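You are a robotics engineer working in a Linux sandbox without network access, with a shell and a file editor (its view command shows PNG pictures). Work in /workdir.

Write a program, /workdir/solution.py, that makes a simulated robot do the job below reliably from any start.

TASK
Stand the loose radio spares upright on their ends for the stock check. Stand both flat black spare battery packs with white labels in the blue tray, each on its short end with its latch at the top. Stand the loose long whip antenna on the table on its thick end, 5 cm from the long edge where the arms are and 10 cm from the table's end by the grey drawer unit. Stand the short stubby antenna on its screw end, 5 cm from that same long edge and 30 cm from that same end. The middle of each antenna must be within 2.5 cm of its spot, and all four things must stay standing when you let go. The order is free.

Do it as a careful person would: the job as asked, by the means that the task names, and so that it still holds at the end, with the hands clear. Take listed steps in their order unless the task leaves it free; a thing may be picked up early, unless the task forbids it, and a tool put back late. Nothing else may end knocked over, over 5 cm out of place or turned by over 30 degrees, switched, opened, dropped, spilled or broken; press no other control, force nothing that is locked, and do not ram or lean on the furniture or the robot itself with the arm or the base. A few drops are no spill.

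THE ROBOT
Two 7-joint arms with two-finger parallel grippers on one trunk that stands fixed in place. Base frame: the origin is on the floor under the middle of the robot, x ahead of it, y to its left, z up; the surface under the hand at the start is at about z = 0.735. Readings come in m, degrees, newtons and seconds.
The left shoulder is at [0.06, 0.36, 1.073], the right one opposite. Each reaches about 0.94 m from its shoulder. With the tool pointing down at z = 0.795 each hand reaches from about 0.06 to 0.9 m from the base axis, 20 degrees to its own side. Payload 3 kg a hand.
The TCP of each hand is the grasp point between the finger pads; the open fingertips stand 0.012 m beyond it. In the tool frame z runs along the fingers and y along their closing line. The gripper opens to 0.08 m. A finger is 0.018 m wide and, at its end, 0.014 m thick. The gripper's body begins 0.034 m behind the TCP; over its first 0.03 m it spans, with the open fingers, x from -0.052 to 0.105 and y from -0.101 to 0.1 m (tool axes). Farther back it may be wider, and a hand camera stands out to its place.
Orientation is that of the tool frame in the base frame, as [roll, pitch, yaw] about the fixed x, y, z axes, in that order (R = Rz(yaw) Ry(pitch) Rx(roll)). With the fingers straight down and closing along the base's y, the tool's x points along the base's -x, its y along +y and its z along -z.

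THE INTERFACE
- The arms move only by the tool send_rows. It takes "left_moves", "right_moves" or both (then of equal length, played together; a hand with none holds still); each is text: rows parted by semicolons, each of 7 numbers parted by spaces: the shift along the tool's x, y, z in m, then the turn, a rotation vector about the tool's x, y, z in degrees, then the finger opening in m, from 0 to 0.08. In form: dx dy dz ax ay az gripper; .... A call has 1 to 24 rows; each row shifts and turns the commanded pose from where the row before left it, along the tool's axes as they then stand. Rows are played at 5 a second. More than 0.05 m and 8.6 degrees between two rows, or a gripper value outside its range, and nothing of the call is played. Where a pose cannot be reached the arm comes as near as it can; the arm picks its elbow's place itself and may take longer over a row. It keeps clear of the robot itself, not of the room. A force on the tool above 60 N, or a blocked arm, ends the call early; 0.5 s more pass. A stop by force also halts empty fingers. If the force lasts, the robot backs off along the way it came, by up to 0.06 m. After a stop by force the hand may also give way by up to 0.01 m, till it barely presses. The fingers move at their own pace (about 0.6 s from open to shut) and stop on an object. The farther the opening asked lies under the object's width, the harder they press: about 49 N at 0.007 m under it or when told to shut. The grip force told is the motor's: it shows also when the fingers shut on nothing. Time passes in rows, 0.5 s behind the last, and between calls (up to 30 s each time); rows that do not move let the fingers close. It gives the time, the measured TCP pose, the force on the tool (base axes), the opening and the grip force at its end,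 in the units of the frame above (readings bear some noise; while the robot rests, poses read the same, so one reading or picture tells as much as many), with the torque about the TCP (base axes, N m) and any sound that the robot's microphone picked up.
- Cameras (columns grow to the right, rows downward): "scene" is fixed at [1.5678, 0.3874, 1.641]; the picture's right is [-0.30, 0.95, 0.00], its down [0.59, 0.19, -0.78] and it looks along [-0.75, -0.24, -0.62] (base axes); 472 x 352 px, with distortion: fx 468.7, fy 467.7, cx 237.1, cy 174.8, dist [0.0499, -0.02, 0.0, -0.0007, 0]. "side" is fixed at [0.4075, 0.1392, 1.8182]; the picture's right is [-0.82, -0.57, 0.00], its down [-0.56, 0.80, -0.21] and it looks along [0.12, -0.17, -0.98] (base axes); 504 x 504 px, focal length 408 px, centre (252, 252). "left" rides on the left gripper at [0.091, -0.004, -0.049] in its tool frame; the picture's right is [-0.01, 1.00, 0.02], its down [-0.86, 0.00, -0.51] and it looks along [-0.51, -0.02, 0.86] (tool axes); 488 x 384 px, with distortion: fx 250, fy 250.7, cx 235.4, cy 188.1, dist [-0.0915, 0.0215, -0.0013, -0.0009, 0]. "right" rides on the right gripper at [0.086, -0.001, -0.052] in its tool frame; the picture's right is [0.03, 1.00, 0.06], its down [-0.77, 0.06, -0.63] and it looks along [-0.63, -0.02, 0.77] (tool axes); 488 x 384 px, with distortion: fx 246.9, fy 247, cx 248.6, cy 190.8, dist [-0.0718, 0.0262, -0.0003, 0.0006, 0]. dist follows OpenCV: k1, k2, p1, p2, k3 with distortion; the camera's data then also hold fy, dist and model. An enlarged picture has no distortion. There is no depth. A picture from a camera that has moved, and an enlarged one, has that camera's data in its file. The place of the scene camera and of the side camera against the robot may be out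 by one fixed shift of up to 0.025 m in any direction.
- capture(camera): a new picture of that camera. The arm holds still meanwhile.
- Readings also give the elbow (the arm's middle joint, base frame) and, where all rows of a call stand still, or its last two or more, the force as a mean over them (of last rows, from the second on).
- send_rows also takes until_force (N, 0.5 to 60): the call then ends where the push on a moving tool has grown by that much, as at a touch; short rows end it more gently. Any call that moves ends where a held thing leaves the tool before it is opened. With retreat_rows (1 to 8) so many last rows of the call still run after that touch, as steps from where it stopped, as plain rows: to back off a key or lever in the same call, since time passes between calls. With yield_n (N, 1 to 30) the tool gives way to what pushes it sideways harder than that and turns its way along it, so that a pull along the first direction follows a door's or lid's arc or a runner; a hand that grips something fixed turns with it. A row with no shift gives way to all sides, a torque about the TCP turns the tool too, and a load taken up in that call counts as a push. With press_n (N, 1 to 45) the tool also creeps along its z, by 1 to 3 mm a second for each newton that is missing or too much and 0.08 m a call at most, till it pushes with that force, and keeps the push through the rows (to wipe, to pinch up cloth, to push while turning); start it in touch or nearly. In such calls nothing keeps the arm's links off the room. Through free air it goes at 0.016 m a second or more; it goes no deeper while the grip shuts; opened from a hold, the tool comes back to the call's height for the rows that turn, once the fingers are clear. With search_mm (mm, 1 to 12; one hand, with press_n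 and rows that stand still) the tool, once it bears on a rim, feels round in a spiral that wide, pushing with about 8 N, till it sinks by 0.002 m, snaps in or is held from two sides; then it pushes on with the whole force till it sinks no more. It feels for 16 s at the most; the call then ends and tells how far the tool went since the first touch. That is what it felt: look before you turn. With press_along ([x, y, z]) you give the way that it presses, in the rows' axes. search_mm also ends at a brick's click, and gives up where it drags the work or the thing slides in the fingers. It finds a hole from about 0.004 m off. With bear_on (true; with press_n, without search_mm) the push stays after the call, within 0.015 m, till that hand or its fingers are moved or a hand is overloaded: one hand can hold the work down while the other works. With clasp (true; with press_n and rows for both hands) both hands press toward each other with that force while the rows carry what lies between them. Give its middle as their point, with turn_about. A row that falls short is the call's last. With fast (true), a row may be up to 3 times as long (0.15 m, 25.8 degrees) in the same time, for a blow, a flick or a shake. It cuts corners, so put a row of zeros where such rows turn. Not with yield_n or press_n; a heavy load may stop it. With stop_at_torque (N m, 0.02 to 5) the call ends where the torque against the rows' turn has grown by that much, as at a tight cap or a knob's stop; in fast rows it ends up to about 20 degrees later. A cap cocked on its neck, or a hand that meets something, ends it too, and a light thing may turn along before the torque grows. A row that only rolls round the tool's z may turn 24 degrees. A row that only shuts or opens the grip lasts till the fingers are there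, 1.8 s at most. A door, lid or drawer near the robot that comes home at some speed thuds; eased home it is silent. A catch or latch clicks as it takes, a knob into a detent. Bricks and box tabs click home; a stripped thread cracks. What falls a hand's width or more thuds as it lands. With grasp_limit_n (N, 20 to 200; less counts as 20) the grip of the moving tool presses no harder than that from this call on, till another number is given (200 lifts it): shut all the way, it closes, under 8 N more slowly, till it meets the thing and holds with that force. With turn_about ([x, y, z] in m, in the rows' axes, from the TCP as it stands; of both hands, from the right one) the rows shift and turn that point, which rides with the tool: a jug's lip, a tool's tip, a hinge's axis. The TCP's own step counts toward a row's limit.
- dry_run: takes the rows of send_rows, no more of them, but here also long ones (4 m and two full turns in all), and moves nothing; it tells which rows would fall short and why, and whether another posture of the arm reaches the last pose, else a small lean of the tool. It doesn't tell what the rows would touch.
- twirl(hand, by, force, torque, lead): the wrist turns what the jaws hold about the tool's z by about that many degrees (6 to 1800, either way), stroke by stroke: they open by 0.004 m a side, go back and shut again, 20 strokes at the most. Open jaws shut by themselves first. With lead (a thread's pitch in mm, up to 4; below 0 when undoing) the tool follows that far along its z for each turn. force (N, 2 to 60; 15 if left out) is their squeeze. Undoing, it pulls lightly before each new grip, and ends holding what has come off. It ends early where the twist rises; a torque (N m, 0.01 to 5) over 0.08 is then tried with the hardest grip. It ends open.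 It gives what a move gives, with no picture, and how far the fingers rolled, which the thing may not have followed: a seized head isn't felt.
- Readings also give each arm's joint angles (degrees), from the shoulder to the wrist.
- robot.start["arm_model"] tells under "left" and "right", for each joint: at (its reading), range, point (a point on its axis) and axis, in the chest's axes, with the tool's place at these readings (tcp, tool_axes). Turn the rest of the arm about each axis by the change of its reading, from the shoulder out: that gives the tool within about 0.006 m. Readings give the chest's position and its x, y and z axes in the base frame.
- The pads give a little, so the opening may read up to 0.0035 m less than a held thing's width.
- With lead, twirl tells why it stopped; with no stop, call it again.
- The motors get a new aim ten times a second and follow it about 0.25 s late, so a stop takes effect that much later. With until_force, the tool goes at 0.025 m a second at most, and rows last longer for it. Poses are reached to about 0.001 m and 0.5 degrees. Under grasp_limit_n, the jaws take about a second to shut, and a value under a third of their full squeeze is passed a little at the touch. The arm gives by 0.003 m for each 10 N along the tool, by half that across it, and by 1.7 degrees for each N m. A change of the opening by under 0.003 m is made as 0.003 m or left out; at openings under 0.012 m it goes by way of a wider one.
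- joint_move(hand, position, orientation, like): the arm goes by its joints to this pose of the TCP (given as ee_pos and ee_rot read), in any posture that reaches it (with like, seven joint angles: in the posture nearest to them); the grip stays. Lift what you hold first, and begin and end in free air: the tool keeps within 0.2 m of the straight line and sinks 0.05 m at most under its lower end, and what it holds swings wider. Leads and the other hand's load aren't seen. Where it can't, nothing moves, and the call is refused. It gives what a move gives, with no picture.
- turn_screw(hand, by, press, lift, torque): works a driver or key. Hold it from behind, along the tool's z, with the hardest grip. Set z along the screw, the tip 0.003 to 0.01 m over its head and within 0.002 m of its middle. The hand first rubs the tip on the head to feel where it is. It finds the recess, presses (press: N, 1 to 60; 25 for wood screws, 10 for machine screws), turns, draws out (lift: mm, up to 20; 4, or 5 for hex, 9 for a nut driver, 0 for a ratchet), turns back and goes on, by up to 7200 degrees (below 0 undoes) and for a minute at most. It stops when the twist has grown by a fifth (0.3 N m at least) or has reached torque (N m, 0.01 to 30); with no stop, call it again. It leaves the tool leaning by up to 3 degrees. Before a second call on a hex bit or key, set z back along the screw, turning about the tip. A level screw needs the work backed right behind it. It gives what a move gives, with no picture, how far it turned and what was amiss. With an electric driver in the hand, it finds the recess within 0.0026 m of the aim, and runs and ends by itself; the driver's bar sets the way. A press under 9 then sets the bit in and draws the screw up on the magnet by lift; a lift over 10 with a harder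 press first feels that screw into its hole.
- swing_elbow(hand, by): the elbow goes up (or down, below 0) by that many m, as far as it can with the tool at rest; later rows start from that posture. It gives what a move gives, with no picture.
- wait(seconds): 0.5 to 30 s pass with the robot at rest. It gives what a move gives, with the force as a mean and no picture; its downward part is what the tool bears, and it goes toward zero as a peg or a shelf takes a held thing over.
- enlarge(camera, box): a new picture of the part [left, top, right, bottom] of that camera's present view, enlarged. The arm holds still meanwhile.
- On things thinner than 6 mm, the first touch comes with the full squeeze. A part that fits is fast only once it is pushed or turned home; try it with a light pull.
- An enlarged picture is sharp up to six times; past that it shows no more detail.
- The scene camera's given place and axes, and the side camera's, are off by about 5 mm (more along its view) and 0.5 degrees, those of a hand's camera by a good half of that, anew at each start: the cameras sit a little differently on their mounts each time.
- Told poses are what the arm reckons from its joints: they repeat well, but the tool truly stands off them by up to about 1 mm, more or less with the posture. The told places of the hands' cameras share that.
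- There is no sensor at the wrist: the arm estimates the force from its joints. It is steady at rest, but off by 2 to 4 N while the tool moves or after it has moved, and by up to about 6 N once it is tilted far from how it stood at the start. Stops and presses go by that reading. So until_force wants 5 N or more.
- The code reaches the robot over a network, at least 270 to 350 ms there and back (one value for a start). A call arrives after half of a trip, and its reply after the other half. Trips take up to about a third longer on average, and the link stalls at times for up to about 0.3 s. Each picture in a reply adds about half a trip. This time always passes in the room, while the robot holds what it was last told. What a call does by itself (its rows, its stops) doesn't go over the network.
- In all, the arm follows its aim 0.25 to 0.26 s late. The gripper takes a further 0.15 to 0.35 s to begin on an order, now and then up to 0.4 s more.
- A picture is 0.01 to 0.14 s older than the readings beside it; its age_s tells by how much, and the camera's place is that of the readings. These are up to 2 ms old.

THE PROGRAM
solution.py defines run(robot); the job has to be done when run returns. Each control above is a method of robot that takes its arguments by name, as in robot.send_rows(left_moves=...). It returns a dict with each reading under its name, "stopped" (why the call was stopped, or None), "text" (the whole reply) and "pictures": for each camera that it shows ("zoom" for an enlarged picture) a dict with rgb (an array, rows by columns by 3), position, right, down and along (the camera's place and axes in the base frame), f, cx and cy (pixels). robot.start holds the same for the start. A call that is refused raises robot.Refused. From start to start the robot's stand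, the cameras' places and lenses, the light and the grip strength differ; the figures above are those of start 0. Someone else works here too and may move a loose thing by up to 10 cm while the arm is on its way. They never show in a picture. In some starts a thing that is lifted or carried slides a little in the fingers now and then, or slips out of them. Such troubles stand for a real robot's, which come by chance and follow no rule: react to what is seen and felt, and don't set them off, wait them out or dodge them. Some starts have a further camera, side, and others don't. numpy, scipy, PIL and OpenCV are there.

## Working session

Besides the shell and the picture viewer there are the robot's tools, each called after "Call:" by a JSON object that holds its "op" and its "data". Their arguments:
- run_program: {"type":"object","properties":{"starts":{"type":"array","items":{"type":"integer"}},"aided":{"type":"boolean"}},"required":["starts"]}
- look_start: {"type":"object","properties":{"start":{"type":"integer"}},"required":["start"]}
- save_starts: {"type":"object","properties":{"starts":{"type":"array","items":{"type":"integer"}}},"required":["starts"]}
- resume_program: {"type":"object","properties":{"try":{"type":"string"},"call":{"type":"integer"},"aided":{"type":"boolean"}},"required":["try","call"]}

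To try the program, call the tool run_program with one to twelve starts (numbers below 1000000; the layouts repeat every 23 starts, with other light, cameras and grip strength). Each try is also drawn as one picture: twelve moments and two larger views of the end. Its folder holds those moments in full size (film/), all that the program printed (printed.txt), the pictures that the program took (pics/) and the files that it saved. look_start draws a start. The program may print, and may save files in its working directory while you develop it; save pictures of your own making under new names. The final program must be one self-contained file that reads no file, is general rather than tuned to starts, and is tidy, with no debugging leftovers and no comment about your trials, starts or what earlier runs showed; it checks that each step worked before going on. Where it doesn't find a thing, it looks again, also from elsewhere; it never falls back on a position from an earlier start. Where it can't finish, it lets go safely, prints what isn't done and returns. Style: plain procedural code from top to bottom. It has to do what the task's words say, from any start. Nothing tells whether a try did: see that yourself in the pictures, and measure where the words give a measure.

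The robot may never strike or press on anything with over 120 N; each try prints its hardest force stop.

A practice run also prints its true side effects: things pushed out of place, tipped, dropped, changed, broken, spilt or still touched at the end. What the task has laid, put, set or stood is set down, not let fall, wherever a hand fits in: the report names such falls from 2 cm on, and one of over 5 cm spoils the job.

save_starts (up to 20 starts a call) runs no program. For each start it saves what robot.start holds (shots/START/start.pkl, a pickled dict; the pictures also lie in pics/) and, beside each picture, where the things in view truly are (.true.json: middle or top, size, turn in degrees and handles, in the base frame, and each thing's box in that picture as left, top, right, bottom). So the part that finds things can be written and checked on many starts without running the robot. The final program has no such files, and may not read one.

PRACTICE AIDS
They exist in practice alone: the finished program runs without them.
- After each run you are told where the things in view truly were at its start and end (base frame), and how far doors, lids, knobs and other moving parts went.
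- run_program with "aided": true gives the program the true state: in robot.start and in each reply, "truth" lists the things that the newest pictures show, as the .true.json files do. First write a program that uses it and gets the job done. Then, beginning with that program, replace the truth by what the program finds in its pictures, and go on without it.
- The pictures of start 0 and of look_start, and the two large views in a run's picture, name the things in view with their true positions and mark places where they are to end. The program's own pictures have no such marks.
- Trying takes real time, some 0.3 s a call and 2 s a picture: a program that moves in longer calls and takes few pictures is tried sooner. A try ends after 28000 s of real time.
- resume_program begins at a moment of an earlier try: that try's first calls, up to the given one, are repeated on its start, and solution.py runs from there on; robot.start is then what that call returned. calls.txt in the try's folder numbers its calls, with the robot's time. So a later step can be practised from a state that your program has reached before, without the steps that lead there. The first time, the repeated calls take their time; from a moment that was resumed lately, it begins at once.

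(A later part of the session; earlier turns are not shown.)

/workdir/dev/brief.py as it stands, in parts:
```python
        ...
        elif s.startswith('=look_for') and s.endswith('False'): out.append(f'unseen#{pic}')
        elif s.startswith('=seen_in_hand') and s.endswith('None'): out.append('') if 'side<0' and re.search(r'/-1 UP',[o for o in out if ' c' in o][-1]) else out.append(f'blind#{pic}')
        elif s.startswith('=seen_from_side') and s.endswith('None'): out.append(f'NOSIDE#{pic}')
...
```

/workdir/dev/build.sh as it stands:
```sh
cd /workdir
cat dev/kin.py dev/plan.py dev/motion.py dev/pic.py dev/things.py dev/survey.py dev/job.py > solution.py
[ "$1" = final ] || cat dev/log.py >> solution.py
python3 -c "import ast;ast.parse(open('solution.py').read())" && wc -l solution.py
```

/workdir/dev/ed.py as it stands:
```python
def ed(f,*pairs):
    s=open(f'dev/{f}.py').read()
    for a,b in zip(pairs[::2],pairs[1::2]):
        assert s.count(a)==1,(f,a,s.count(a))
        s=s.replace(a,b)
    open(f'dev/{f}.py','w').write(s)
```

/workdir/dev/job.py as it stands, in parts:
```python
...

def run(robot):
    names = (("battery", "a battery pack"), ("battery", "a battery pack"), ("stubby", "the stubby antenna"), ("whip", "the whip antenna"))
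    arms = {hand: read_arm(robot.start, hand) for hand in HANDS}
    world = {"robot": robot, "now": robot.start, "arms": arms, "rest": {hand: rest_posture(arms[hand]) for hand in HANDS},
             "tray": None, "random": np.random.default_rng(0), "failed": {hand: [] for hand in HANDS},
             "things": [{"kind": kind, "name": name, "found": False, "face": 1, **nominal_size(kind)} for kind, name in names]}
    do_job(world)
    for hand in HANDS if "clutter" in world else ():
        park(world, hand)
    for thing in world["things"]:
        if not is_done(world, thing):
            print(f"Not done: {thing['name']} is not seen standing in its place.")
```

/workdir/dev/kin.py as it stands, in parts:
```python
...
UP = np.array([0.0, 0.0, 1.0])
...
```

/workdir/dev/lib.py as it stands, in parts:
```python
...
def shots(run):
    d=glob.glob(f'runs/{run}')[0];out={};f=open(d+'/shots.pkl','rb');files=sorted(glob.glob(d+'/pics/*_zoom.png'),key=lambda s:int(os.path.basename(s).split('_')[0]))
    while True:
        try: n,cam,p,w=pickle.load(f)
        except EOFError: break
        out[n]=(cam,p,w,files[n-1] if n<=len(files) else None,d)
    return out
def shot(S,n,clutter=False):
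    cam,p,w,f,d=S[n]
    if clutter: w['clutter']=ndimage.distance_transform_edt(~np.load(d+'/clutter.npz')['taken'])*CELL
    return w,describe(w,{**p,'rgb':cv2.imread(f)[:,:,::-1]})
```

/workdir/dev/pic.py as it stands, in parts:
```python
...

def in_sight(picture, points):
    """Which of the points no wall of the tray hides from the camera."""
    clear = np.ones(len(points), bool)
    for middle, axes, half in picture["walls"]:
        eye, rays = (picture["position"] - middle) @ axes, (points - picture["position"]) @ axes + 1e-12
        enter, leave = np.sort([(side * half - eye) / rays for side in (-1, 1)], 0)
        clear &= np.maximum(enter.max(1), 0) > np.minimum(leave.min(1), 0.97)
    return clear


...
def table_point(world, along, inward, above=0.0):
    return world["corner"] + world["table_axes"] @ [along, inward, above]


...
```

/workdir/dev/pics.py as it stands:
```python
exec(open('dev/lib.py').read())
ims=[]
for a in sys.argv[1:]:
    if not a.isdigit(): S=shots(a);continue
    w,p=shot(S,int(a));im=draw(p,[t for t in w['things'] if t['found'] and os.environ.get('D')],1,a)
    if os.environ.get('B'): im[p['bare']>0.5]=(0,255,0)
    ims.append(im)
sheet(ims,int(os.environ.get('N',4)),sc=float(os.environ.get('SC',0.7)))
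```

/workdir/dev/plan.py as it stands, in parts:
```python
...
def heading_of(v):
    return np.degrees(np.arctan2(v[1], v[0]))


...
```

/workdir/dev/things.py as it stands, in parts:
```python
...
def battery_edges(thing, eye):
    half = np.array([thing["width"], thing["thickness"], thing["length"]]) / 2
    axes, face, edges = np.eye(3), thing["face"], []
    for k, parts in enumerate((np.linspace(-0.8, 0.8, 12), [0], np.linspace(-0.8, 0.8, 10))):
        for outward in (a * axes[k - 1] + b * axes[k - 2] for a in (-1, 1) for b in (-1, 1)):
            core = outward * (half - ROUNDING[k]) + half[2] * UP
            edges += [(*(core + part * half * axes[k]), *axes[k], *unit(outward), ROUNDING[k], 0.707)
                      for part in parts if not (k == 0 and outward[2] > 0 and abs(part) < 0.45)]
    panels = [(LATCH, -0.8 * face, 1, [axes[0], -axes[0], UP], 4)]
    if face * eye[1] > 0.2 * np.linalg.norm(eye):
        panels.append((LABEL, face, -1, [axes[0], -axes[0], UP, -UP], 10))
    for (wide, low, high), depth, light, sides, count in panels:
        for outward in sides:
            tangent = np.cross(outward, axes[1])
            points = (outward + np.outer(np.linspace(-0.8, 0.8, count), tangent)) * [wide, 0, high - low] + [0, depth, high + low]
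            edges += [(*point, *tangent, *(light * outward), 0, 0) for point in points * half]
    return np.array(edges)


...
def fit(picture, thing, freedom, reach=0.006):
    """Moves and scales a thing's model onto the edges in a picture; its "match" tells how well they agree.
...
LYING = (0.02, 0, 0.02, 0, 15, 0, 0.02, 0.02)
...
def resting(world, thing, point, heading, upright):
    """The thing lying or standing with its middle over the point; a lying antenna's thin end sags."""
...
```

Call:
{"op": "run_program", "data": {"starts": [7,8,10,11,13,14,15,16]}}

```text
start 7: the program ran to its end; ended at 478 s after 260 calls; force stops 0; side effects: none; picture: runs/014_start7/film.png
truly, at the start (base frame, m): whip antenna middle [0.489, -0.169, 0.73], turned -39.0 degrees; long table front strip top [0.762, 0.263, 0.724], turned -129.0 degrees; stubby antenna middle [0.613, -0.057, 0.731], turned -129.0 degrees; spare battery middle [0.741, 0.103, 0.731], turned -129.0 degrees; spares tray floor top [0.771, 0.344, 0.727], turned -39.0 degrees; spare battery middle [0.687, 0.021, 0.731], turned -129.0 degrees; desk charger middle [0.656, -0.162, 0.755], turned -94.0 degrees; spares tray middle [0.771, 0.344, 0.736], turned -39.0 degrees; charger lead plug middle [0.765, -0.219, 0.73], turned -144.0 degrees; whip antenna middle [0.805, -0.443, 0.971], turned -129.0 degrees; radio twenty-one channel knob middle [0.782, -0.464, 0.871], turned to 0.0 degrees (shut 0.0, open 200.0); radio twenty-one volume knob middle [0.768, -0.486, 0.869], turned to 0.0 degrees (shut 0.0, open 240.0); radio twenty-one talk button middle [0.77, -0.484, 0.805], slid to -0.0 (shut 0.0, open 0.001); radio middle [0.791, -0.469, 0.793], turned -129.0 degrees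; charger lead plug middle [0.82, -0.105, 0.792], turned -129.0 degrees; charger lead middle [0.832, -0.28, 0.732]
truly, at the end (base frame, m): whip antenna middle [0.346, -0.118, 0.833], turned -120.0 degrees; long table front strip top [0.762, 0.263, 0.724], turned -129.0 degrees; stubby antenna middle [0.473, 0.038, 0.772], turned -122.0 degrees; spare battery middle [0.707, 0.302, 0.763], turned -120.0 degrees; spares tray floor top [0.771, 0.344, 0.727], turned -39.0 degrees; spare battery middle [0.782, 0.392, 0.763], turned -120.0 degrees
truly, parts that move: radio twenty-one channel knob turns from 0 (shut) to 200 (open) degrees: 0 at the start, 0 to 0 on the way, 0 at the end; radio twenty-one volume knob turns from 0 (shut) to 240 (open) degrees: 0 at the start, 0 to 0 on the way, 0 at the end; radio twenty-one talk button slides from 0 (shut) to 1 (open) mm: -0 at the start, -0 to -0 on the way, -0 at the end; spare battery three latch turns from 0 (shut) to 25 (open) degrees: -0 at the start, -0 to -0 on the way, -0 at the end; spare battery one latch turns from 0 (shut) to 25 (open) degrees: -0 at the start, -0 to -0 on the way, -0 at the end; erase key slides from 0 (shut) to 2 (open) mm: -0 at the start, -0 to -0 on the way, -0 at the end; load key slides from 0 (shut) to 2 (open) mm: -0 at the start, -0 to -0 on the way, -0 at the end; read key slides from 0 (shut) to 2 (open) mm: -0 at the start, -0 to -0 on the way, -0 at the end

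start 8: the program ran to its end; ended at 473 s after 264 calls; force stops 0; side effects: none; picture: runs/014_start8/film.png
truly, at the start (base frame, m): whip antenna middle [0.46, -0.09, 0.756], turned -41.0 degrees; long table front strip top [0.754, 0.353, 0.749], turned -131.0 degrees; stubby antenna middle [0.591, 0.024, 0.757], turned -131.0 degrees; spare battery middle [0.728, 0.187, 0.757], turned -131.0 degrees; spares tray floor top [0.765, 0.436, 0.753], turned -41.0 degrees; spare battery middle [0.67, 0.104, 0.757], turned -131.0 degrees; spares tray middle [0.765, 0.436, 0.762], turned -41.0 degrees; spare battery one latch middle [0.761, 0.16, 0.752], turned to -0.0 degrees (shut 0.0, open 25.0); desk charger middle [0.692, -0.076, 0.782], turned -131.0 degrees; erase key middle [0.837, 0.18, 0.783], slid to -0.0 (shut 0.0, open 0.002); load key middle [0.867, 0.216, 0.783], slid to -0.0 (shut 0.0, open 0.002); spare battery three latch middle [0.703, 0.076, 0.752], turned to -0.0 degrees (shut 0.0, open 25.0); charger lead plug middle [0.667, -0.205, 0.755], turned -115.0 degrees; read key middle [0.897, 0.251, 0.783], slid to -0.0 (shut 0.0, open 0.002); charger lead plug middle [0.805, -0.031, 0.82], turned -131.0 degrees; desk charger middle [0.778, 0.024, 0.782], turned -131.0 degrees
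truly, at the end (base frame, m): whip antenna middle [0.313, -0.035, 0.862], turned -124.0 degrees; long table front strip top [0.754, 0.353, 0.749], turned -131.0 degrees; stubby antenna middle [0.443, 0.118, 0.799], turned -92.0 degrees; spare battery middle [0.799, 0.511, 0.79], turned -150.0 degrees; spares tray floor top [0.765, 0.436, 0.753], turned -41.0 degrees; spare battery middle [0.699, 0.394, 0.79], turned -151.0 degrees; radio twenty-one volume knob middle [0.741, -0.425, 0.899], turned to 0.0 degrees (shut 0.0, open 240.0); whip antenna middle [0.781, -0.382, 1.005], turned -131.0 degrees
truly, parts that move: spare battery one latch turns from 0 (shut) to 25 (open) degrees: -0 at the start, -0 to -0 on the way, -0 at the end; erase key slides from 0 (shut) to 2 (open) mm: -0 at the start, -0 to -0 on the way, -0 at the end; load key slides from 0 (shut) to 2 (open) mm: -0 at the start, -0 to -0 on the way, -0 at the end; spare battery three latch turns from 0 (shut) to 25 (open) degrees: -0 at the start, -0 to -0 on the way, -0 at the end; read key slides from 0 (shut) to 2 (open) mm: -0 at the start, -0 to -0 on the way, -0 at the end; radio twenty-one emergency button slides from 0 (shut) to 2 (open) mm: -0 at the start, -0 to -0 on the way, -0 at the end; radio twenty-one volume knob turns from 0 (shut) to 240 (open) degrees: 0 at the start, 0 to 0 on the way, 0 at the end; radio twenty-one channel knob turns from 0 (shut) to 200 (open) degrees: 0 at the start, 0 to 0 on the way, 0 at the end

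start 10: the program ran to its end; ended at 490 s after 260 calls; force stops 0; side effects: none; picture: runs/014_start10/film.png
truly, at the start (base frame, m): whip antenna middle [0.448, -0.155, 0.72], turned -44.0 degrees; long table front strip top [0.756, 0.254, 0.714], turned -134.0 degrees; stubby antenna middle [0.581, -0.053, 0.721], turned -134.0 degrees; spare battery middle [0.723, 0.096, 0.721], turned -134.0 degrees; spares tray floor top [0.772, 0.333, 0.716], turned -44.0 degrees; spare battery middle [0.662, 0.019, 0.721], turned -134.0 degrees; charger lead plug middle [0.612, -0.294, 0.719], turned -101.0 degrees; desk charger middle [0.64, -0.165, 0.745], turned -102.0 degrees; whip antenna middle [0.74, -0.455, 0.961], turned -134.0 degrees; radio twenty-one emergency button middle [0.721, -0.457, 0.853], slid to -0.0 (shut 0.0, open 0.001); radio twenty-one channel knob middle [0.715, -0.474, 0.861], turned to 0.0 degrees (shut 0.0, open 200.0); radio twenty-one volume knob middle [0.699, -0.495, 0.859], turned to 0.0 degrees (shut 0.0, open 240.0); charger lead plug middle [0.784, -0.119, 0.781], turned -134.0 degrees; charger lead middle [0.755, -0.302, 0.722]; radio twenty-one talk button middle [0.701, -0.493, 0.795], slid to -0.0 (shut 0.0, open 0.001); radio middle [0.723, -0.48, 0.782], turned -134.0 degrees
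truly, at the end (base frame, m): whip antenna middle [0.31, -0.093, 0.822], turned -125.0 degrees; long table front strip top [0.756, 0.254, 0.714], turned -134.0 degrees; stubby antenna middle [0.448, 0.049, 0.761], turned -139.0 degrees; spare battery middle [0.787, 0.378, 0.753], turned -158.0 degrees; spares tray floor top [0.772, 0.333, 0.716], turned -44.0 degrees; spare battery middle [0.707, 0.294, 0.753], turned -120.0 degrees; whip antenna middle [0.74, -0.455, 0.961], turned -134.0 degrees; radio twenty-one volume knob middle [0.699, -0.495, 0.859], turned to 0.0 degrees (shut 0.0, open 240.0); radio twenty-one channel knob middle [0.715, -0.474, 0.861], turned to 0.0 degrees (shut 0.0, open 200.0)
truly, parts that move: radio twenty-one emergency button slides from 0 (shut) to 1 (open) mm: -0 at the start, -0 to -0 on the way, -0 at the end; radio twenty-one channel knob turns from 0 (shut) to 200 (open) degrees: 0 at the start, 0 to 0 on the way, 0 at the end; radio twenty-one volume knob turns from 0 (shut) to 240 (open) degrees: 0 at the start, 0 to 0 on the way, 0 at the end; radio twenty-one talk button slides from 0 (shut) to 1 (open) mm: -0 at the start, -0 to -0 on the way, -0 at the end; spare battery three latch turns from 0 (shut) to 25 (open) degrees: -0 at the start, -0 to -0 on the way, -0 at the end; spare battery one latch turns from 0 (shut) to 25 (open) degrees: -0 at the start, -0 to -0 on the way, -0 at the end; erase key slides from 0 (shut) to 2 (open) mm: -0 at the start, -0 to -0 on the way, -0 at the end; load key slides from 0 (shut) to 2 (open) mm: -0 at the start, -0 to -0 on the way, -0 at the end

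start 11: the program ran to its end; ended at 524 s after 290 calls; force stops 0; side effects: none; picture: runs/014_start11/film.png
truly, at the start (base frame, m): whip antenna middle [0.449, -0.211, 0.733], turned -43.0 degrees; long table front strip top [0.749, 0.204, 0.727], turned -133.0 degrees; stubby antenna middle [0.58, -0.106, 0.734], turned -133.0 degrees; spare battery middle [0.719, 0.045, 0.734], turned -133.0 degrees; spares tray floor top [0.764, 0.284, 0.729], turned -43.0 degrees; spare battery middle [0.659, -0.033, 0.734], turned -133.0 degrees; desk charger middle [0.674, -0.207, 0.758], turned -133.0 degrees; charger lead plug middle [0.784, -0.168, 0.795], turned -133.0 degrees; charger lead plug middle [0.73, -0.284, 0.732], turned -155.0 degrees; spare battery three latch middle [0.69, -0.061, 0.729], turned to -0.0 degrees (shut 0.0, open 25.0); whip antenna middle [0.747, -0.505, 0.974], turned -133.0 degrees; desk charger middle [0.76, -0.114, 0.758], turned -133.0 degrees; radio twenty-one emergency button middle [0.728, -0.508, 0.866], slid to -0.0 (shut 0.0, open 0.001); radio twenty-one channel knob middle [0.723, -0.524, 0.874], turned to 0.0 degrees (shut 0.0, open 200.0); charger lead middle [0.777, -0.352, 0.735]; radio twenty-one volume knob middle [0.707, -0.546, 0.872], turned to 0.0 degrees (shut 0.0, open 240.0)
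truly, at the end (base frame, m): whip antenna middle [0.312, -0.154, 0.835], turned -135.0 degrees; long table front strip top [0.749, 0.204, 0.727], turned -133.0 degrees; stubby antenna middle [0.45, -0.007, 0.774], turned -128.0 degrees; spare battery middle [0.722, 0.272, 0.766], turned -119.0 degrees; spares tray floor top [0.764, 0.284, 0.729], turned -43.0 degrees; spare battery middle [0.799, 0.358, 0.766], turned -120.0 degrees; whip antenna middle [0.747, -0.505, 0.974], turned -133.0 degrees; radio twenty-one volume knob middle [0.707, -0.546, 0.872], turned to 0.0 degrees (shut 0.0, open 240.0); radio twenty-one channel knob middle [0.723, -0.524, 0.874], turned to 0.0 degrees (shut 0.0, open 200.0)
truly, parts that move: spare battery three latch turns from 0 (shut) to 25 (open) degrees: -0 at the start, -0 to -0 on the way, -0 at the end; radio twenty-one emergency button slides from 0 (shut) to 1 (open) mm: -0 at the start, -0 to -0 on the way, -0 at the end; radio twenty-one channel knob turns from 0 (shut) to 200 (open) degrees: 0 at the start, 0 to 0 on the way, 0 at the end; radio twenty-one volume knob turns from 0 (shut) to 240 (open) degrees: 0 at the start, 0 to 0 on the way, 0 at the end; spare battery one latch turns from 0 (shut) to 25 (open) degrees: -0 at the start, -0 to -0 on the way, -0 at the end; erase key slides from 0 (shut) to 2 (open) mm: -0 at the start, -0 to -0 on the way, -0 at the end; load key slides from 0 (shut) to 2 (open) mm: -0 at the start, -0 to -0 on the way, -0 at the end; read key slides from 0 (shut) to 2 (open) mm: -0 at the start, -0 to -0 on the way, -0 at the end

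start 13: the program ran to its end; ended at 488 s after 268 calls; force stops 0; side effects: none; picture: runs/014_start13/film.png
truly, at the start (base frame, m): whip antenna middle [0.435, -0.155, 0.72], turned -48.0 degrees; long table front strip top [0.771, 0.233, 0.714], turned -138.0 degrees; stubby antenna middle [0.575, -0.062, 0.722], turned -138.0 degrees; spare battery middle [0.726, 0.078, 0.722], turned -138.0 degrees; spares tray floor top [0.792, 0.312, 0.717], turned -48.0 degrees; spare battery middle [0.66, 0.004, 0.722], turned -138.0 degrees; spares tray middle [0.792, 0.312, 0.727], turned -48.0 degrees; desk charger middle [0.66, -0.171, 0.746], turned -138.0 degrees; spare battery one latch middle [0.754, 0.047, 0.717], turned to -0.0 degrees (shut 0.0, open 25.0); charger lead plug middle [0.669, -0.271, 0.72], turned -164.0 degrees; erase key middle [0.83, 0.058, 0.746], slid to -0.0 (shut 0.0, open 0.002); load key middle [0.863, 0.088, 0.746], slid to -0.0 (shut 0.0, open 0.002); read key middle [0.897, 0.118, 0.746], slid to -0.0 (shut 0.0, open 0.002); charger lead plug middle [0.774, -0.141, 0.782], turned -138.0 degrees; whip antenna middle [0.707, -0.475, 0.962], turned -138.0 degrees; spare battery three latch middle [0.688, -0.026, 0.717], turned to -0.0 degrees (shut 0.0, open 25.0)
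truly, at the end (base frame, m): whip antenna middle [0.297, -0.084, 0.823], turned -119.0 degrees; long table front strip top [0.771, 0.233, 0.714], turned -138.0 degrees; stubby antenna middle [0.445, 0.05, 0.762], turned -128.0 degrees; spare battery middle [0.831, 0.375, 0.754], turned -151.0 degrees; spares tray floor top [0.792, 0.312, 0.717], turned -48.0 degrees; spare battery middle [0.719, 0.273, 0.754], turned -151.0 degrees; whip antenna middle [0.707, -0.475, 0.962], turned -138.0 degrees; radio twenty-one volume knob middle [0.663, -0.512, 0.86], turned to 0.0 degrees (shut 0.0, open 240.0); radio twenty-one channel knob middle [0.681, -0.492, 0.862], turned to 0.0 degrees (shut 0.0, open 200.0)
truly, parts that move: spare battery one latch turns from 0 (shut) to 25 (open) degrees: -0 at the start, -0 to -0 on the way, -0 at the end; erase key slides from 0 (shut) to 2 (open) mm: -0 at the start, -0 to -0 on the way, -0 at the end; load key slides from 0 (shut) to 2 (open) mm: -0 at the start, -0 to -0 on the way, -0 at the end; read key slides from 0 (shut) to 2 (open) mm: -0 at the start, -0 to -0 on the way, -0 at the end; spare battery three latch turns from 0 (shut) to 25 (open) degrees: -0 at the start, -0 to -0 on the way, -0 at the end; radio twenty-one emergency button slides from 0 (shut) to 1 (open) mm: -0 at the start, -0 to -0 on the way, -0 at the end; radio twenty-one channel knob turns from 0 (shut) to 200 (open) degrees: 0 at the start, 0 to 0 on the way, 0 at the end; radio twenty-one volume knob turns from 0 (shut) to 240 (open) degrees: 0 at the start, 0 to 0 on the way, 0 at the end

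start 14: the program ran to its end; ended at 569 s after 319 calls; force stops 0; side effects: none; picture: runs/014_start14/film.png
truly, at the start (base frame, m): whip antenna middle [0.458, -0.182, 0.731], turned -42.0 degrees; long table front strip top [0.754, 0.24, 0.725], turned -132.0 degrees; stubby antenna middle [0.588, -0.075, 0.732], turned -132.0 degrees; spare battery middle [0.725, 0.08, 0.732], turned -132.0 degrees; spares tray floor top [0.767, 0.321, 0.728], turned -42.0 degrees; spare battery middle [0.667, 0.0, 0.732], turned -132.0 degrees; whip antenna middle [0.763, -0.473, 0.973], turned -132.0 degrees; charger lead plug middle [0.625, -0.29, 0.73], turned -137.0 degrees; radio twenty-one emergency button middle [0.744, -0.476, 0.864], slid to -0.0 (shut 0.0, open 0.001); radio twenty-one channel knob middle [0.739, -0.493, 0.873], turned to 0.0 degrees (shut 0.0, open 200.0); radio twenty-one volume knob middle [0.723, -0.514, 0.87], turned to 0.0 degrees (shut 0.0, open 240.0); desk charger middle [0.684, -0.174, 0.756], turned -132.0 degrees; charger lead middle [0.75, -0.331, 0.733]; radio twenty-one talk button middle [0.725, -0.512, 0.806], slid to -0.0 (shut 0.0, open 0.001); radio middle [0.747, -0.499, 0.794], turned -132.0 degrees; charger lead plug middle [0.795, -0.133, 0.793], turned -132.0 degrees
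truly, at the end (base frame, m): whip antenna middle [0.318, -0.124, 0.834], turned -117.0 degrees; long table front strip top [0.754, 0.24, 0.725], turned -132.0 degrees; stubby antenna middle [0.45, 0.024, 0.772], turned -90.0 degrees; spare battery middle [0.801, 0.39, 0.764], turned -150.0 degrees; spares tray floor top [0.767, 0.321, 0.728], turned -42.0 degrees; spare battery middle [0.725, 0.303, 0.764], turned -120.0 degrees; whip antenna middle [0.763, -0.473, 0.973], turned -132.0 degrees; radio twenty-one volume knob middle [0.723, -0.514, 0.87], turned to 0.0 degrees (shut 0.0, open 240.0)
truly, parts that move: radio twenty-one emergency button slides from 0 (shut) to 1 (open) mm: -0 at the start, -0 to -0 on the way, -0 at the end; radio twenty-one channel knob turns from 0 (shut) to 200 (open) degrees: 0 at the start, 0 to 0 on the way, 0 at the end; radio twenty-one volume knob turns from 0 (shut) to 240 (open) degrees: 0 at the start, 0 to 0 on the way, 0 at the end; radio twenty-one talk button slides from 0 (shut) to 1 (open) mm: -0 at the start, -0 to -0 on the way, -0 at the end; spare battery three latch turns from 0 (shut) to 25 (open) degrees: -0 at the start, -0 to -0 on the way, -0 at the end; spare battery one latch turns from 0 (shut) to 25 (open) degrees: -0 at the start, -0 to -0 on the way, -0 at the end; erase key slides from 0 (shut) to 2 (open) mm: -0 at the start, -0 to -0 on the way, -0 at the end; load key slides from 0 (shut) to 2 (open) mm: -0 at the start, -0 to -0 on the way, -0 at the end

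start 15: the program ran to its end; ended at 463 s after 247 calls; force stops 0; side effects: none; picture: runs/014_start15/film.png
truly, at the start (base frame, m): whip antenna middle [0.463, -0.166, 0.746], turned -46.0 degrees; long table front strip top [0.792, 0.238, 0.74], turned -136.0 degrees; stubby antenna middle [0.602, -0.069, 0.747], turned -136.0 degrees; spare battery middle [0.752, 0.078, 0.747], turned -136.0 degrees; spares tray floor top [0.811, 0.319, 0.743], turned -46.0 degrees; spare battery middle [0.687, 0.002, 0.747], turned -136.0 degrees; desk charger middle [0.691, -0.176, 0.772], turned -136.0 degrees; charger lead plug middle [0.806, -0.143, 0.809], turned -136.0 degrees; charger lead plug middle [0.703, -0.283, 0.745], turned -164.0 degrees; whip antenna middle [0.749, -0.484, 0.995], turned -136.0 degrees; desk charger middle [0.785, -0.086, 0.772], turned -136.0 degrees; spare battery three latch middle [0.716, -0.029, 0.742], turned to -0.0 degrees (shut 0.0, open 25.0); radio twenty-one emergency button middle [0.729, -0.486, 0.883], slid to -0.0 (shut 0.0, open 0.002); charger lead middle [0.771, -0.344, 0.748]; charger lead middle [0.884, -0.178, 0.78]; right mains adaptor middle [0.868, -0.36, 0.806], turned -136.0 degrees
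truly, at the end (base frame, m): whip antenna middle [0.321, -0.107, 0.852], turned -131.0 degrees; long table front strip top [0.792, 0.238, 0.74], turned -136.0 degrees; stubby antenna middle [0.468, 0.036, 0.789], turned -146.0 degrees; spare battery middle [0.853, 0.397, 0.78], turned -150.0 degrees; spares tray floor top [0.812, 0.319, 0.743], turned -46.0 degrees; spare battery middle [0.74, 0.287, 0.78], turned -148.0 degrees; whip antenna middle [0.749, -0.484, 0.995], turned -136.0 degrees; radio twenty-one volume knob middle [0.705, -0.524, 0.89], turned to 0.0 degrees (shut 0.0, open 240.0); radio twenty-one channel knob middle [0.722, -0.502, 0.892], turned to 0.0 degrees (shut 0.0, open 200.0)
truly, parts that move: spare battery three latch turns from 0 (shut) to 25 (open) degrees: -0 at the start, -0 to -0 on the way, -0 at the end; radio twenty-one emergency button slides from 0 (shut) to 2 (open) mm: -0 at the start, -0 to -0 on the way, -0 at the end; spare battery one latch turns from 0 (shut) to 25 (open) degrees: -0 at the start, -0 to -0 on the way, -0 at the end; erase key slides from 0 (shut) to 2 (open) mm: -0 at the start, -0 to -0 on the way, -0 at the end; load key slides from 0 (shut) to 2 (open) mm: -0 at the start, -0 to -0 on the way, -0 at the end; radio twenty-one talk button slides from 0 (shut) to 2 (open) mm: -0 at the start, -0 to -0 on the way, -0 at the end; read key slides from 0 (shut) to 2 (open) mm: -0 at the start, -0 to -0 on the way, -0 at the end; storage key slides from 0 (shut) to 2 (open) mm: -0 at the start, -0 to -0 on the way, -0 at the end

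start 16: the program ran to its end; ended at 707 s after 384 calls; force stops 0; side effects: none; picture: runs/014_start16/film.png
truly, at the start (base frame, m): whip antenna middle [0.498, -0.167, 0.764], turned -45.0 degrees; long table front strip top [0.825, 0.252, 0.758], turned -135.0 degrees; stubby antenna middle [0.638, -0.064, 0.766], turned -135.0 degrees; spare battery middle [0.788, 0.088, 0.766], turned -135.0 degrees; spares tray floor top [0.843, 0.335, 0.761], turned -45.0 degrees; spare battery middle [0.723, 0.009, 0.766], turned -135.0 degrees; desk charger middle [0.731, -0.172, 0.791], turned -135.0 degrees; charger lead plug middle [0.731, -0.302, 0.764], turned -99.0 degrees; whip antenna middle [0.797, -0.485, 1.016], turned -135.0 degrees; radio twenty-one emergency button middle [0.777, -0.487, 0.903], slid to -0.0 (shut 0.0, open 0.002); radio twenty-one channel knob middle [0.77, -0.504, 0.912], turned to 0.0 degrees (shut 0.0, open 200.0); spares tray middle [0.843, 0.335, 0.771], turned -45.0 degrees; charger lead plug middle [0.848, -0.136, 0.829], turned -135.0 degrees; radio twenty-one volume knob middle [0.753, -0.525, 0.909], turned to 0.0 degrees (shut 0.0, open 240.0); radio twenty-one talk button middle [0.755, -0.523, 0.843], slid to -0.0 (shut 0.0, open 0.002); charger lead middle [0.844, -0.321, 0.767]
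truly, at the end (base frame, m): whip antenna middle [0.352, -0.105, 0.871], turned -132.0 degrees; long table front strip top [0.825, 0.252, 0.758], turned -135.0 degrees; stubby antenna middle [0.497, 0.042, 0.808], turned 159.0 degrees; spare battery middle [0.862, 0.388, 0.799], turned -141.0 degrees; spares tray floor top [0.842, 0.334, 0.761], turned -45.0 degrees; spare battery middle [0.776, 0.302, 0.799], turned -120.0 degrees; whip antenna middle [0.797, -0.485, 1.016], turned -135.0 degrees; radio twenty-one volume knob middle [0.753, -0.525, 0.909], turned to 0.0 degrees (shut 0.0, open 240.0)
truly, parts that move: radio twenty-one emergency button slides from 0 (shut) to 2 (open) mm: -0 at the start, -0 to -0 on the way, -0 at the end; radio twenty-one channel knob turns from 0 (shut) to 200 (open) degrees: 0 at the start, 0 to 0 on the way, 0 at the end; radio twenty-one volume knob turns from 0 (shut) to 240 (open) degrees: 0 at the start, 0 to 0 on the way, 0 at the end; radio twenty-one talk button slides from 0 (shut) to 2 (open) mm: -0 at the start, -0 to -0 on the way, -0 at the end; spare battery three latch turns from 0 (shut) to 25 (open) degrees: -0 at the start, -0 to -0 on the way, -0 at the end; spare battery one latch turns from 0 (shut) to 25 (open) degrees: -0 at the start, -0 to -0 on the way, -0 at the end; erase key slides from 0 (shut) to 2 (open) mm: -0 at the start, -0 to -0 on the way, -0 at the end; load key slides from 0 (shut) to 2 (open) mm: -0 at the start, -0 to -0 on the way, -0 at the end
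```

```bash
cd /workdir && sed -i "s/out.append(f'blind#{pic}')/out.append('') if 'side<0' and re.search(r'\/-1 UP',[o for o in out if ' c' in o][-1]) else out.append(f'blind#{pic}')/; s/print(d\[5:\],' '.join(out))/L=' '.join(out).split('\\\\n');print(d[5:],'\\\\n'.join(L if len(L)<20 else L[:17]+['  ...']+L[-1:]))/" dev/brief.py && python3 dev/brief.py '014*'
```

```text
014_start10 survey 
  #7 b@0.53,0.22,90 L0.45/0/1 lay c1.8 SLIP 
  #13 b@0.44,0.16,114 t79 L0.62/35/1 UP c2.5 own(1,-1.9,0.2) blind#19 
  #20 b@0.43,0.23,90 R0.45/-15/1 lay c1.0 
  #24 b@0.35,0.10,76 L0.78/35/1 UP c2.2 blind#30 
  #31 s@0.32,0.22,90 R0.3/0/1 lay c0.7 
  #35 s@0.35,0.10,46 R0.55/42/1 UP c1.8 obs 
  #43 w@0.16,0.19,1 L0.45/12/-1 UP c2.3   obs 
  END t489.6 b(0.771,0.066,t0) b(0.655,0.066,t0) s(0.301,0.051,t0) w(0.102,0.051,t0)
014_start11 survey 
  #7 b@0.42,0.22,90 L0.45/-15/1 lay c2.5 
  #11 b@0.22,0.11,17 L0.62/35/1 UP c2.2 own(6,0.0,-0.1) blind#17 
  #18 b@0.52,0.21,90 L0.45/0/1 lay c0.2 
  #22 b@0.35,0.10,46 L0.62/35/1 UP c2.3 blind#28 
  #29 s@0.32,0.21,90 L0.3/0/1 lay c0.6 SLIP 
  #33 s@0.31,0.21,89 L0.45/0/1 lay c0.3 
  #37 s@0.35,0.10,107 R0.7/15/-1 UP c1.8 SLIP 
  #42 s@0.35,0.09,107 R0.7/15/-1 UP c1.8   
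  #48 w@0.15,0.19,0 L0.45/12/-1 UP c2.2   obs unseen#60 
  END t523.9 b(0.804,0.056,t0) b(0.690,0.057,t0) s(0.303,0.052,t0) w(0.100,0.050,t0)
014_start13 survey 
  #7 b@0.53,0.22,90 L0.45/0/1 lay c1.8 
  #11 b@0.35,0.10,162 L0.62/35/1 UP c1.6 moved#13 nograsp 
  #16 b@0.42,0.13,163 L0.62/35/1 UP c1.9 blind#22 
  #23 b@0.43,0.23,90 L0.3/0/1 lay c0.7 
  #29 b@0.50,0.10,163 L0.78/35/1 UP c2.2 
  #36 s@0.32,0.22,90 R0.45/0/1 lay c0.3 
  #40 s@0.35,0.10,43 R0.55/42/1 UP c1.8 
  #48 w@0.15,0.19,0 L0.45/12/-1 UP c2.4   obs 
  END t488.3 b(0.808,0.072,t0) b(0.651,0.071,t0) s(0.297,0.050,t0) w(0.098,0.049,t0)
014_start14 survey 
  #7 b@0.52,0.22,90 L0.45/0/1 lay c1.9 
  #13 b@0.35,0.10,138 L0.78/35/1 UP c1.9 blind#19 
  #20 b@0.43,0.23,90 R0.45/-15/1 lay c0.8 
  #24 b@0.35,0.10,78 L0.78/35/1 UP c2.0 blind#30 
  #31 s@0.32,0.22,90 R0.3/0/1 lay c0.6 
  #35 s@0.35,0.10,49 R0.55/42/1 UP c1.8 SLIP 
  #40 s@0.32,0.10,66 R0.55/42/1 UP c1.8 
  #48 w@0.15,0.19,0 L0.45/12/-1 UP c2.2 SLIP 
  #55 w@0.15,0.16,62 L0.45/12/-1 UP c2.0 SLIP 
  #62 w@0.15,0.16,63 L0.45/12/-1 UP c2.0   side(0,-1.6,0.0)   
  END t569.1 b(0.808,0.068,t0) b(0.691,0.069,t0) s(0.299,0.050,t0) w(0.100,0.050,t0)
014_start15 survey 
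  #7 b@0.53,0.21,90 L0.45/0/1 lay c1.7 
  #11 b@0.35,0.10,163 L0.62/35/1 UP c1.6 blind#17 
  #18 b@0.43,0.23,90 L0.3/0/1 lay c1.2 
  #24 b@0.50,0.10,132 L0.78/35/1 UP c1.5 blind#30 
  #31 s@0.32,0.22,90 L0.45/0/1 lay c0.6 
  #35 s@0.35,0.10,104 R0.7/15/-1 UP c1.8   
  #43 w@0.15,0.20,0 L0.45/0/-1 UP c2.3   obs 
  END t462.5 b(0.823,0.052,t0) b(0.669,0.051,t0) s(0.305,0.048,t0) w(0.100,0.049,t0)
014_start16 survey 
  #7 b@0.54,0.23,90 L0.45/0/1 lay c2.0 replan 
  #8 b@0.54,0.22,-90 L0.62/25/1 UP c4.9 replan 
  #11 b@0.55,0.23,90 L0.45/0/1 lay c0.5 
  #17 b@0.50,0.10,165 L0.62/35/1 UP c2.2 SLIP NUDGE NOTOUCH 
  #30 b@0.67,0.11,126 L0.3/15/1 lay c2.4 
  #34 b@0.21,0.11,135 L0.62/35/1 UP c2.1 SLIP 
  #41 b@0.56,0.11,106 L0.6/15/1 lay c2.5 SLIP 
  #47 b@0.39,0.10,125 L0.62/35/1 UP c2.4 blind#53 
  #54 b@0.44,0.23,90 L0.45/-15/1 lay c2.5 
  #60 b@0.22,0.12,15 L0.62/35/1 UP c2.3 blind#66 
  #67 s@0.33,0.22,90 R0.45/0/1 lay c0.5 SLIP 
  #73 s@0.34,0.21,88 L0.45/0/1 lay c1.9 
  #77 s@0.22,0.11,136 L0.55/42/1 UP c1.8 
  #85 w@0.16,0.20,0 L0.45/0/-1 UP c2.3   
  END t706.8 b(0.803,0.065,t0) b(0.684,0.062,t0) s(0.307,0.049,t0) w(0.100,0.050,t0)
014_start7 survey 
  #7 b@0.42,0.23,90 L0.45/-15/1 lay c2.5 
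  #13 b@0.22,0.11,21 L0.62/35/1 UP c2.7 own(0,1.9,0.1) blind#19 
  #20 b@0.52,0.22,90 L0.45/0/1 lay c0.3 
  #24 b@0.50,0.10,111 L0.78/35/1 UP c2.2 own(1,2.0,0.0) blind#30 
  #31 s@0.31,0.21,90 R0.45/0/1 lay c0.5 
  #35 s@0.35,0.10,51 R0.55/30/1 UP c1.8 SLIP 
  #40 s@0.34,0.10,54 R0.7/30/1 UP c1.5 
  #48 w@0.15,0.19,1 L0.33/12/-1 UP c2.2   
  END t477.7 b(0.770,0.063,t0) b(0.654,0.061,t0) s(0.302,0.052,t0) w(0.101,0.052,t0)
014_start8 survey 
  #7 b@0.54,0.22,90 L0.45/0/1 lay c0.1 
  #11 b@0.50,0.10,110 L0.62/35/1 UP c1.7 blind#17 
  #18 b@0.43,0.23,90 L0.3/0/1 lay c1.0 
  #24 b@0.50,0.10,140 L0.78/35/1 UP c1.8 blind#30 
  #31 s@0.32,0.22,90 L0.45/0/1 lay c0.5 
  #35 s@0.35,0.10,110 R0.7/15/-1 UP c2.2   obs 
  #41 w@0.15,0.20,0 L0.45/0/-1 UP c2.5   obs 
  END t472.6 b(0.829,0.068,t0) b(0.675,0.065,t0) s(0.301,0.050,t0) w(0.099,0.049,t0)
```

```bash
cd /workdir && grep -A22 'slide_clear (' runs/014_start16/log.txt | cut -c1-150 | head -14; grep -A1 '\.pic 8 ' runs/014_start16/log.txt;  D=1 N=4 SC=0.66 python3 dev/pics.py '014*t16' 8 23 24 25 27 28 29 30
```

```text
 201.2 slide_clear (battery [0.662 0.105 0.022] h126 t88.2 f1 m0.74 )
 206.4   .pic 25 left x2.0
 206.4   .pic 26 left x0.9
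 206.4   .pic 27 left x2.0
 206.4   =look_for left (battery [0.663 0.104 0.023] h126 t89.5 f1 m0.67 ) -> True
 223.7   =touch_down left 0.032 0 -> False
 227.3   .pic 28 left x1.8
 227.3   .pic 29 left x0.9
 227.3   .pic 30 left x2.1
 227.3   =look_for left (battery [0.665 0.106 0.01 ] h126 t90.0 f1 m0.84 ) -> True
 227.3 =slide_clear -> True
 227.3 =plan_move (battery [0.665 0.106 0.01 ] h126 t90.0 f1 m0.84 ) -> <left (0.3, 15, 1) sw-10 up0 c2.4 to[0.246 0.084 0.007]>
 227.3 make (battery [0.665 0.106 0.01 ] h126 t90.0 f1 m0.84 ) <left (0.3, 15, 1) sw-10 up0 c2.4 to[0.246 0.084 0.007]>
 244.4   .pic 31 left x2.0
  99.2   .pic 8 left x2.1
  99.2   =look_for left (battery [0.537 0.224 0.007] h-90 t90.0 f1 m0.70 ) -> True
```

View /workdir/dev/t.png

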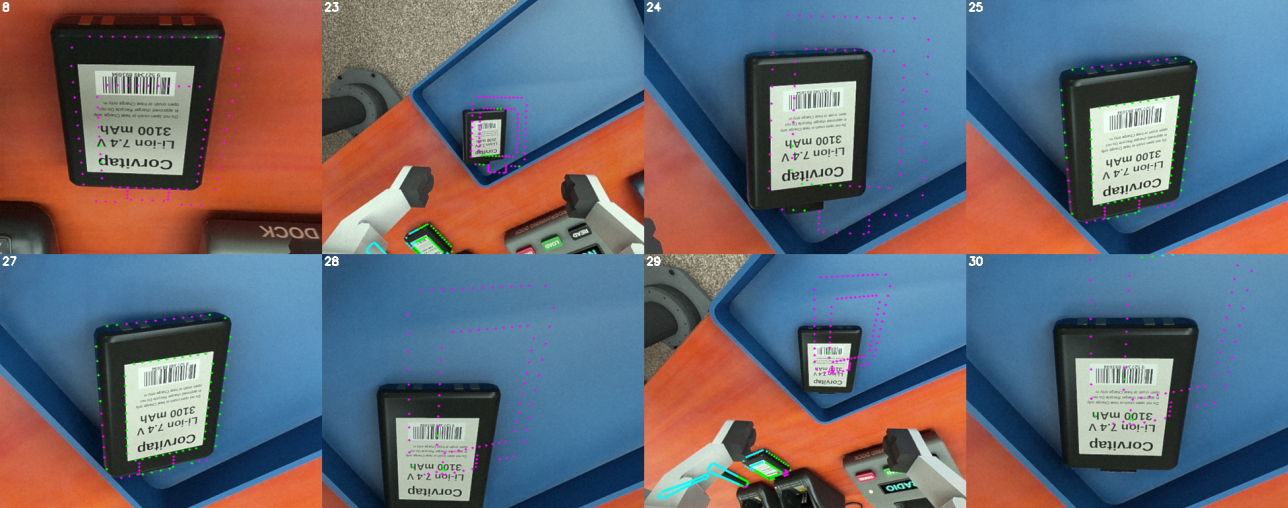

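```bash
cd /workdir && cat > dev/t_flip.py <<'E'
exec(open('/workdir/dev/lib.py').read())
import re
R={'battery':[],'stubby':[],'whip':[]}
for r in sorted(glob.glob('runs/'+sys.argv[1])):
    S=shots(r[5:]);n=0;cnt=0
    for l in open(r+'/log.txt'):
        if '.pic' in l: n=int(l.split()[2])
        m=re.search(r'=look_for \w+ \((\w+) \[(.*?)\] h(\S+) t(9\d).* f(\S+) .*True',l)
        if m and n<80:
            w,p=shot(S,n);u,v,z=map(float,m[2].split());H=heading_of(w['table_axes'][:,0])
            th={'kind':m[1],'face':int(m[5]),'found':True}
            a,b=[fit(p,resting(w,th,table_point(w,u,v),H-float(m[3])+by,False),LYING)['match'] for by in (0,180)]
            R[m[1]].append((round(a-b,2),round(a,2),r[9:],n))
for k,v in R.items(): print(k,len(v),np.percentile([x[0] for x in v],[10,50]),np.percentile([x[1] for x in v],[0,10,50]),[(float(a),float(b),c,d) for a,b,c,d in sorted(v)[:6]])
E
python3 dev/t_flip.py '014*'; python3 - <<'E'
exec(open('dev/ed.py').read())
ed('pic','''def in_sight(picture, points):
    """Which of the points no wall of the tray hides from the camera."""
    clear = np.ones(len(points), bool)
    for middle, axes, half in picture["walls"]:
        eye, rays = (picture["position"] - middle) @ axes, (points - picture["position"]) @ axes + 1e-12
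        enter, leave = np.sort([(side * half - eye) / rays for side in (-1, 1)], 0)
        clear &= np.maximum(enter.max(1), 0) > np.minimum(leave.min(1), 0.97)
    return clear
''','''def unhidden(eye, boxes, points):
    """Which of the points none of the boxes hides from the eye."""
    clear = np.ones(len(points), bool)
    for middle, axes, half in boxes:
        enter, leave = np.sort([(side * half - (eye - middle) @ axes) / ((points - eye) @ axes + 1e-12) for side in (-1, 1)], 0)
        clear &= np.maximum(enter.max(1), 0) > np.minimum(leave.min(1), 0.97)
    return clear


def in_sight(picture, points):
    return unhidden(np.array(picture["position"]), picture["walls"], points)
''')
ed('things','''            edges += [(*point, *tangent, *(light * outward), 0, 0) for point in points * half]''','''            points = points[unhidden(eye, [(half * UP, axes, half)], points * half)] * half
            edges += [(*point, *tangent, *(light * outward), 0, 0) for point in points]''')
E
python3 dev/t_flip.py '014*'
```

```text
battery 58 [0.08  0.145] [0.68 0.7  0.77] [(0.02, 0.71, 'start16', 34), (0.03, 0.7, 'start16', 8), (0.05, 0.7, 'start16', 14), (0.06, 0.68, 'start13', 26), (0.08, 0.69, 'start15', 21), (0.08, 0.69, 'start16', 57)]
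stubby 34 [0.333 0.355] [0.84  0.863 0.895] [(0.31, 0.91, 'start7', 40), (0.32, 0.91, 'start10', 36), (0.33, 0.88, 'start15', 38), (0.33, 0.92, 'start14', 40), (0.34, 0.86, 'start16', 73), (0.34, 0.9, 'start11', 43)]
whip 11 [0.41 0.45] [0.82 0.84 0.86] [(0.38, 0.84, 'start7', 49), (0.41, 0.82, 'start14', 49), (0.43, 0.85, 'start14', 63), (0.44, 0.84, 'start13', 49), (0.44, 0.89, 'start15', 44), (0.45, 0.86, 'start11', 49)]
battery 58 [0.17 0.22] [0.7   0.787 0.85 ] [(-0.06, 0.7, 'start16', 8), (0.06, 0.75, 'start16', 34), (0.12, 0.78, 'start16', 14), (0.15, 0.78, 'start13', 26), (0.16, 0.79, 'start16', 42), (0.17, 0.78, 'start16', 57)]
stubby 34 [0.333 0.355] [0.84  0.863 0.895] [(0.31, 0.91, 'start7', 40), (0.32, 0.91, 'start10', 36), (0.33, 0.88, 'start15', 38), (0.33, 0.92, 'start14', 40), (0.34, 0.86, 'start16', 73), (0.34, 0.9, 'start11', 43)]
whip 11 [0.41 0.45] [0.82 0.84 0.86] [(0.38, 0.84, 'start7', 49), (0.41, 0.82, 'start14', 49), (0.43, 0.85, 'start14', 63), (0.44, 0.84, 'start13', 49), (0.44, 0.89, 'start15', 44), (0.45, 0.86, 'start11', 49)]
```

```bash
cd /workdir && sh dev/build.sh; grep -n '\.pic 53 ' runs/013_start7/log.txt; grep -E ' 4(2|3)[0-9]\.[0-9]' runs/013_start7/calls.txt | cut -c1-80
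```

```text
1414 solution.py
189: 428.1     .pic 53 left x2.8
214 420.2 s send_rows
215 422.1 s send_rows
216 424.0 s send_rows
217 426.7 s send_rows
218 428.1 s send_rows
219 428.5 s enlarge
220 429.2 s enlarge
221 430.8 s enlarge
222 437.1 s joint_move
223 439.1 s joint_move
```

Call:
{"op": "resume_program", "data": {"try": "013_start7", "call": 218}}

```text
start 7: the program crashed; ended at 465 s after 6 calls; force stops 0; side effects: none; picture: runs/015_start7/film.png
truly, at the start (base frame, m): whip antenna middle [0.489, -0.169, 0.73], turned -39.0 degrees; long table front strip top [0.762, 0.263, 0.724], turned -129.0 degrees; stubby antenna middle [0.613, -0.057, 0.731], turned -129.0 degrees; spare battery middle [0.741, 0.103, 0.731], turned -129.0 degrees; spares tray floor top [0.771, 0.344, 0.727], turned -39.0 degrees; spare battery middle [0.687, 0.021, 0.731], turned -129.0 degrees; desk charger middle [0.656, -0.162, 0.755], turned -94.0 degrees; spares tray middle [0.771, 0.344, 0.736], turned -39.0 degrees; charger lead plug middle [0.765, -0.219, 0.73], turned -144.0 degrees; whip antenna middle [0.805, -0.443, 0.971], turned -129.0 degrees; radio twenty-one channel knob middle [0.782, -0.464, 0.871], turned to 0.0 degrees (shut 0.0, open 200.0); radio twenty-one volume knob middle [0.768, -0.486, 0.869], turned to 0.0 degrees (shut 0.0, open 240.0); radio twenty-one talk button middle [0.77, -0.484, 0.805], slid to -0.0 (shut 0.0, open 0.001); radio middle [0.791, -0.469, 0.793], turned -129.0 degrees; charger lead plug middle [0.82, -0.105, 0.792], turned -129.0 degrees; charger lead middle [0.832, -0.28, 0.732]
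truly, at the end (base frame, m): whip antenna middle [0.489, -0.169, 0.73], turned -39.0 degrees; long table front strip top [0.762, 0.263, 0.724], turned -129.0 degrees; stubby antenna middle [0.613, -0.057, 0.731], turned -129.0 degrees; spare battery middle [0.718, 0.249, 0.745], turned -129.0 degrees; spares tray floor top [0.771, 0.344, 0.727], turned -39.0 degrees; spare battery middle [0.797, 0.379, 0.763], turned -126.0 degrees; spare battery three latch middle [0.801, 0.376, 0.805], turned to -0.0 degrees (shut 0.0, open 25.0)
truly, parts that move: radio twenty-one channel knob turns from 0 (shut) to 200 (open) degrees: 0 at the start, 0 to 0 on the way, 0 at the end; radio twenty-one volume knob turns from 0 (shut) to 240 (open) degrees: 0 at the start, 0 to 0 on the way, 0 at the end; radio twenty-one talk button slides from 0 (shut) to 1 (open) mm: -0 at the start, -0 to -0 on the way, -0 at the end; spare battery three latch turns from 0 (shut) to 25 (open) degrees: -0 at the start, -0 to -0 on the way, -0 at the end; spare battery one latch turns from 0 (shut) to 25 (open) degrees: -0 at the start, -0 to -0 on the way, -0 at the end; erase key slides from 0 (shut) to 2 (open) mm: -0 at the start, -0 to -0 on the way, -0 at the end; load key slides from 0 (shut) to 2 (open) mm: -0 at the start, -0 to -0 on the way, -0 at the end; read key slides from 0 (shut) to 2 (open) mm: -0 at the start, -0 to -0 on the way, -0 at the end
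The table's corner and the tray were not found.
Not done: a battery pack is not seen standing in its place.
Not done: a battery pack is not seen standing in its place.
Not done: the stubby antenna is not seen standing in its place.
Not done: the whip antenna is not seen standing in its place.
Traceback (most recent call last):
  File "solution.py", line 1414, in run
    note('END', *map(show, W[0]['things']))
                           ~~~~^^^^^^^^^^
TypeError: 'NoneType' object is not subscriptable
```

```bash
cd /workdir && python3 dev/brief.py '015*'
```

```text
Traceback (most recent call last):
  File "/workdir/dev/brief.py", line 5, in <module>
    for l in open(d+'/log.txt'):
             ~~~~^^^^^^^^^^^^^^
FileNotFoundError: [Errno 2] No such file or directory: 'runs/015_start7/log.txt'
```

```bash
cd /workdir && python3 - <<'E'
exec(open('dev/ed.py').read())
ed('log','''def run(robot):
    try:
''','''def run(robot):
    if robot.start['t'] > 1:
        robot.start['pictures'] = {c: robot.capture(camera=c)['pictures'][c] for c in ('scene', 'left', 'right')}
    try:
''')
E
sh dev/build.sh
```

```text
1416 solution.py
```

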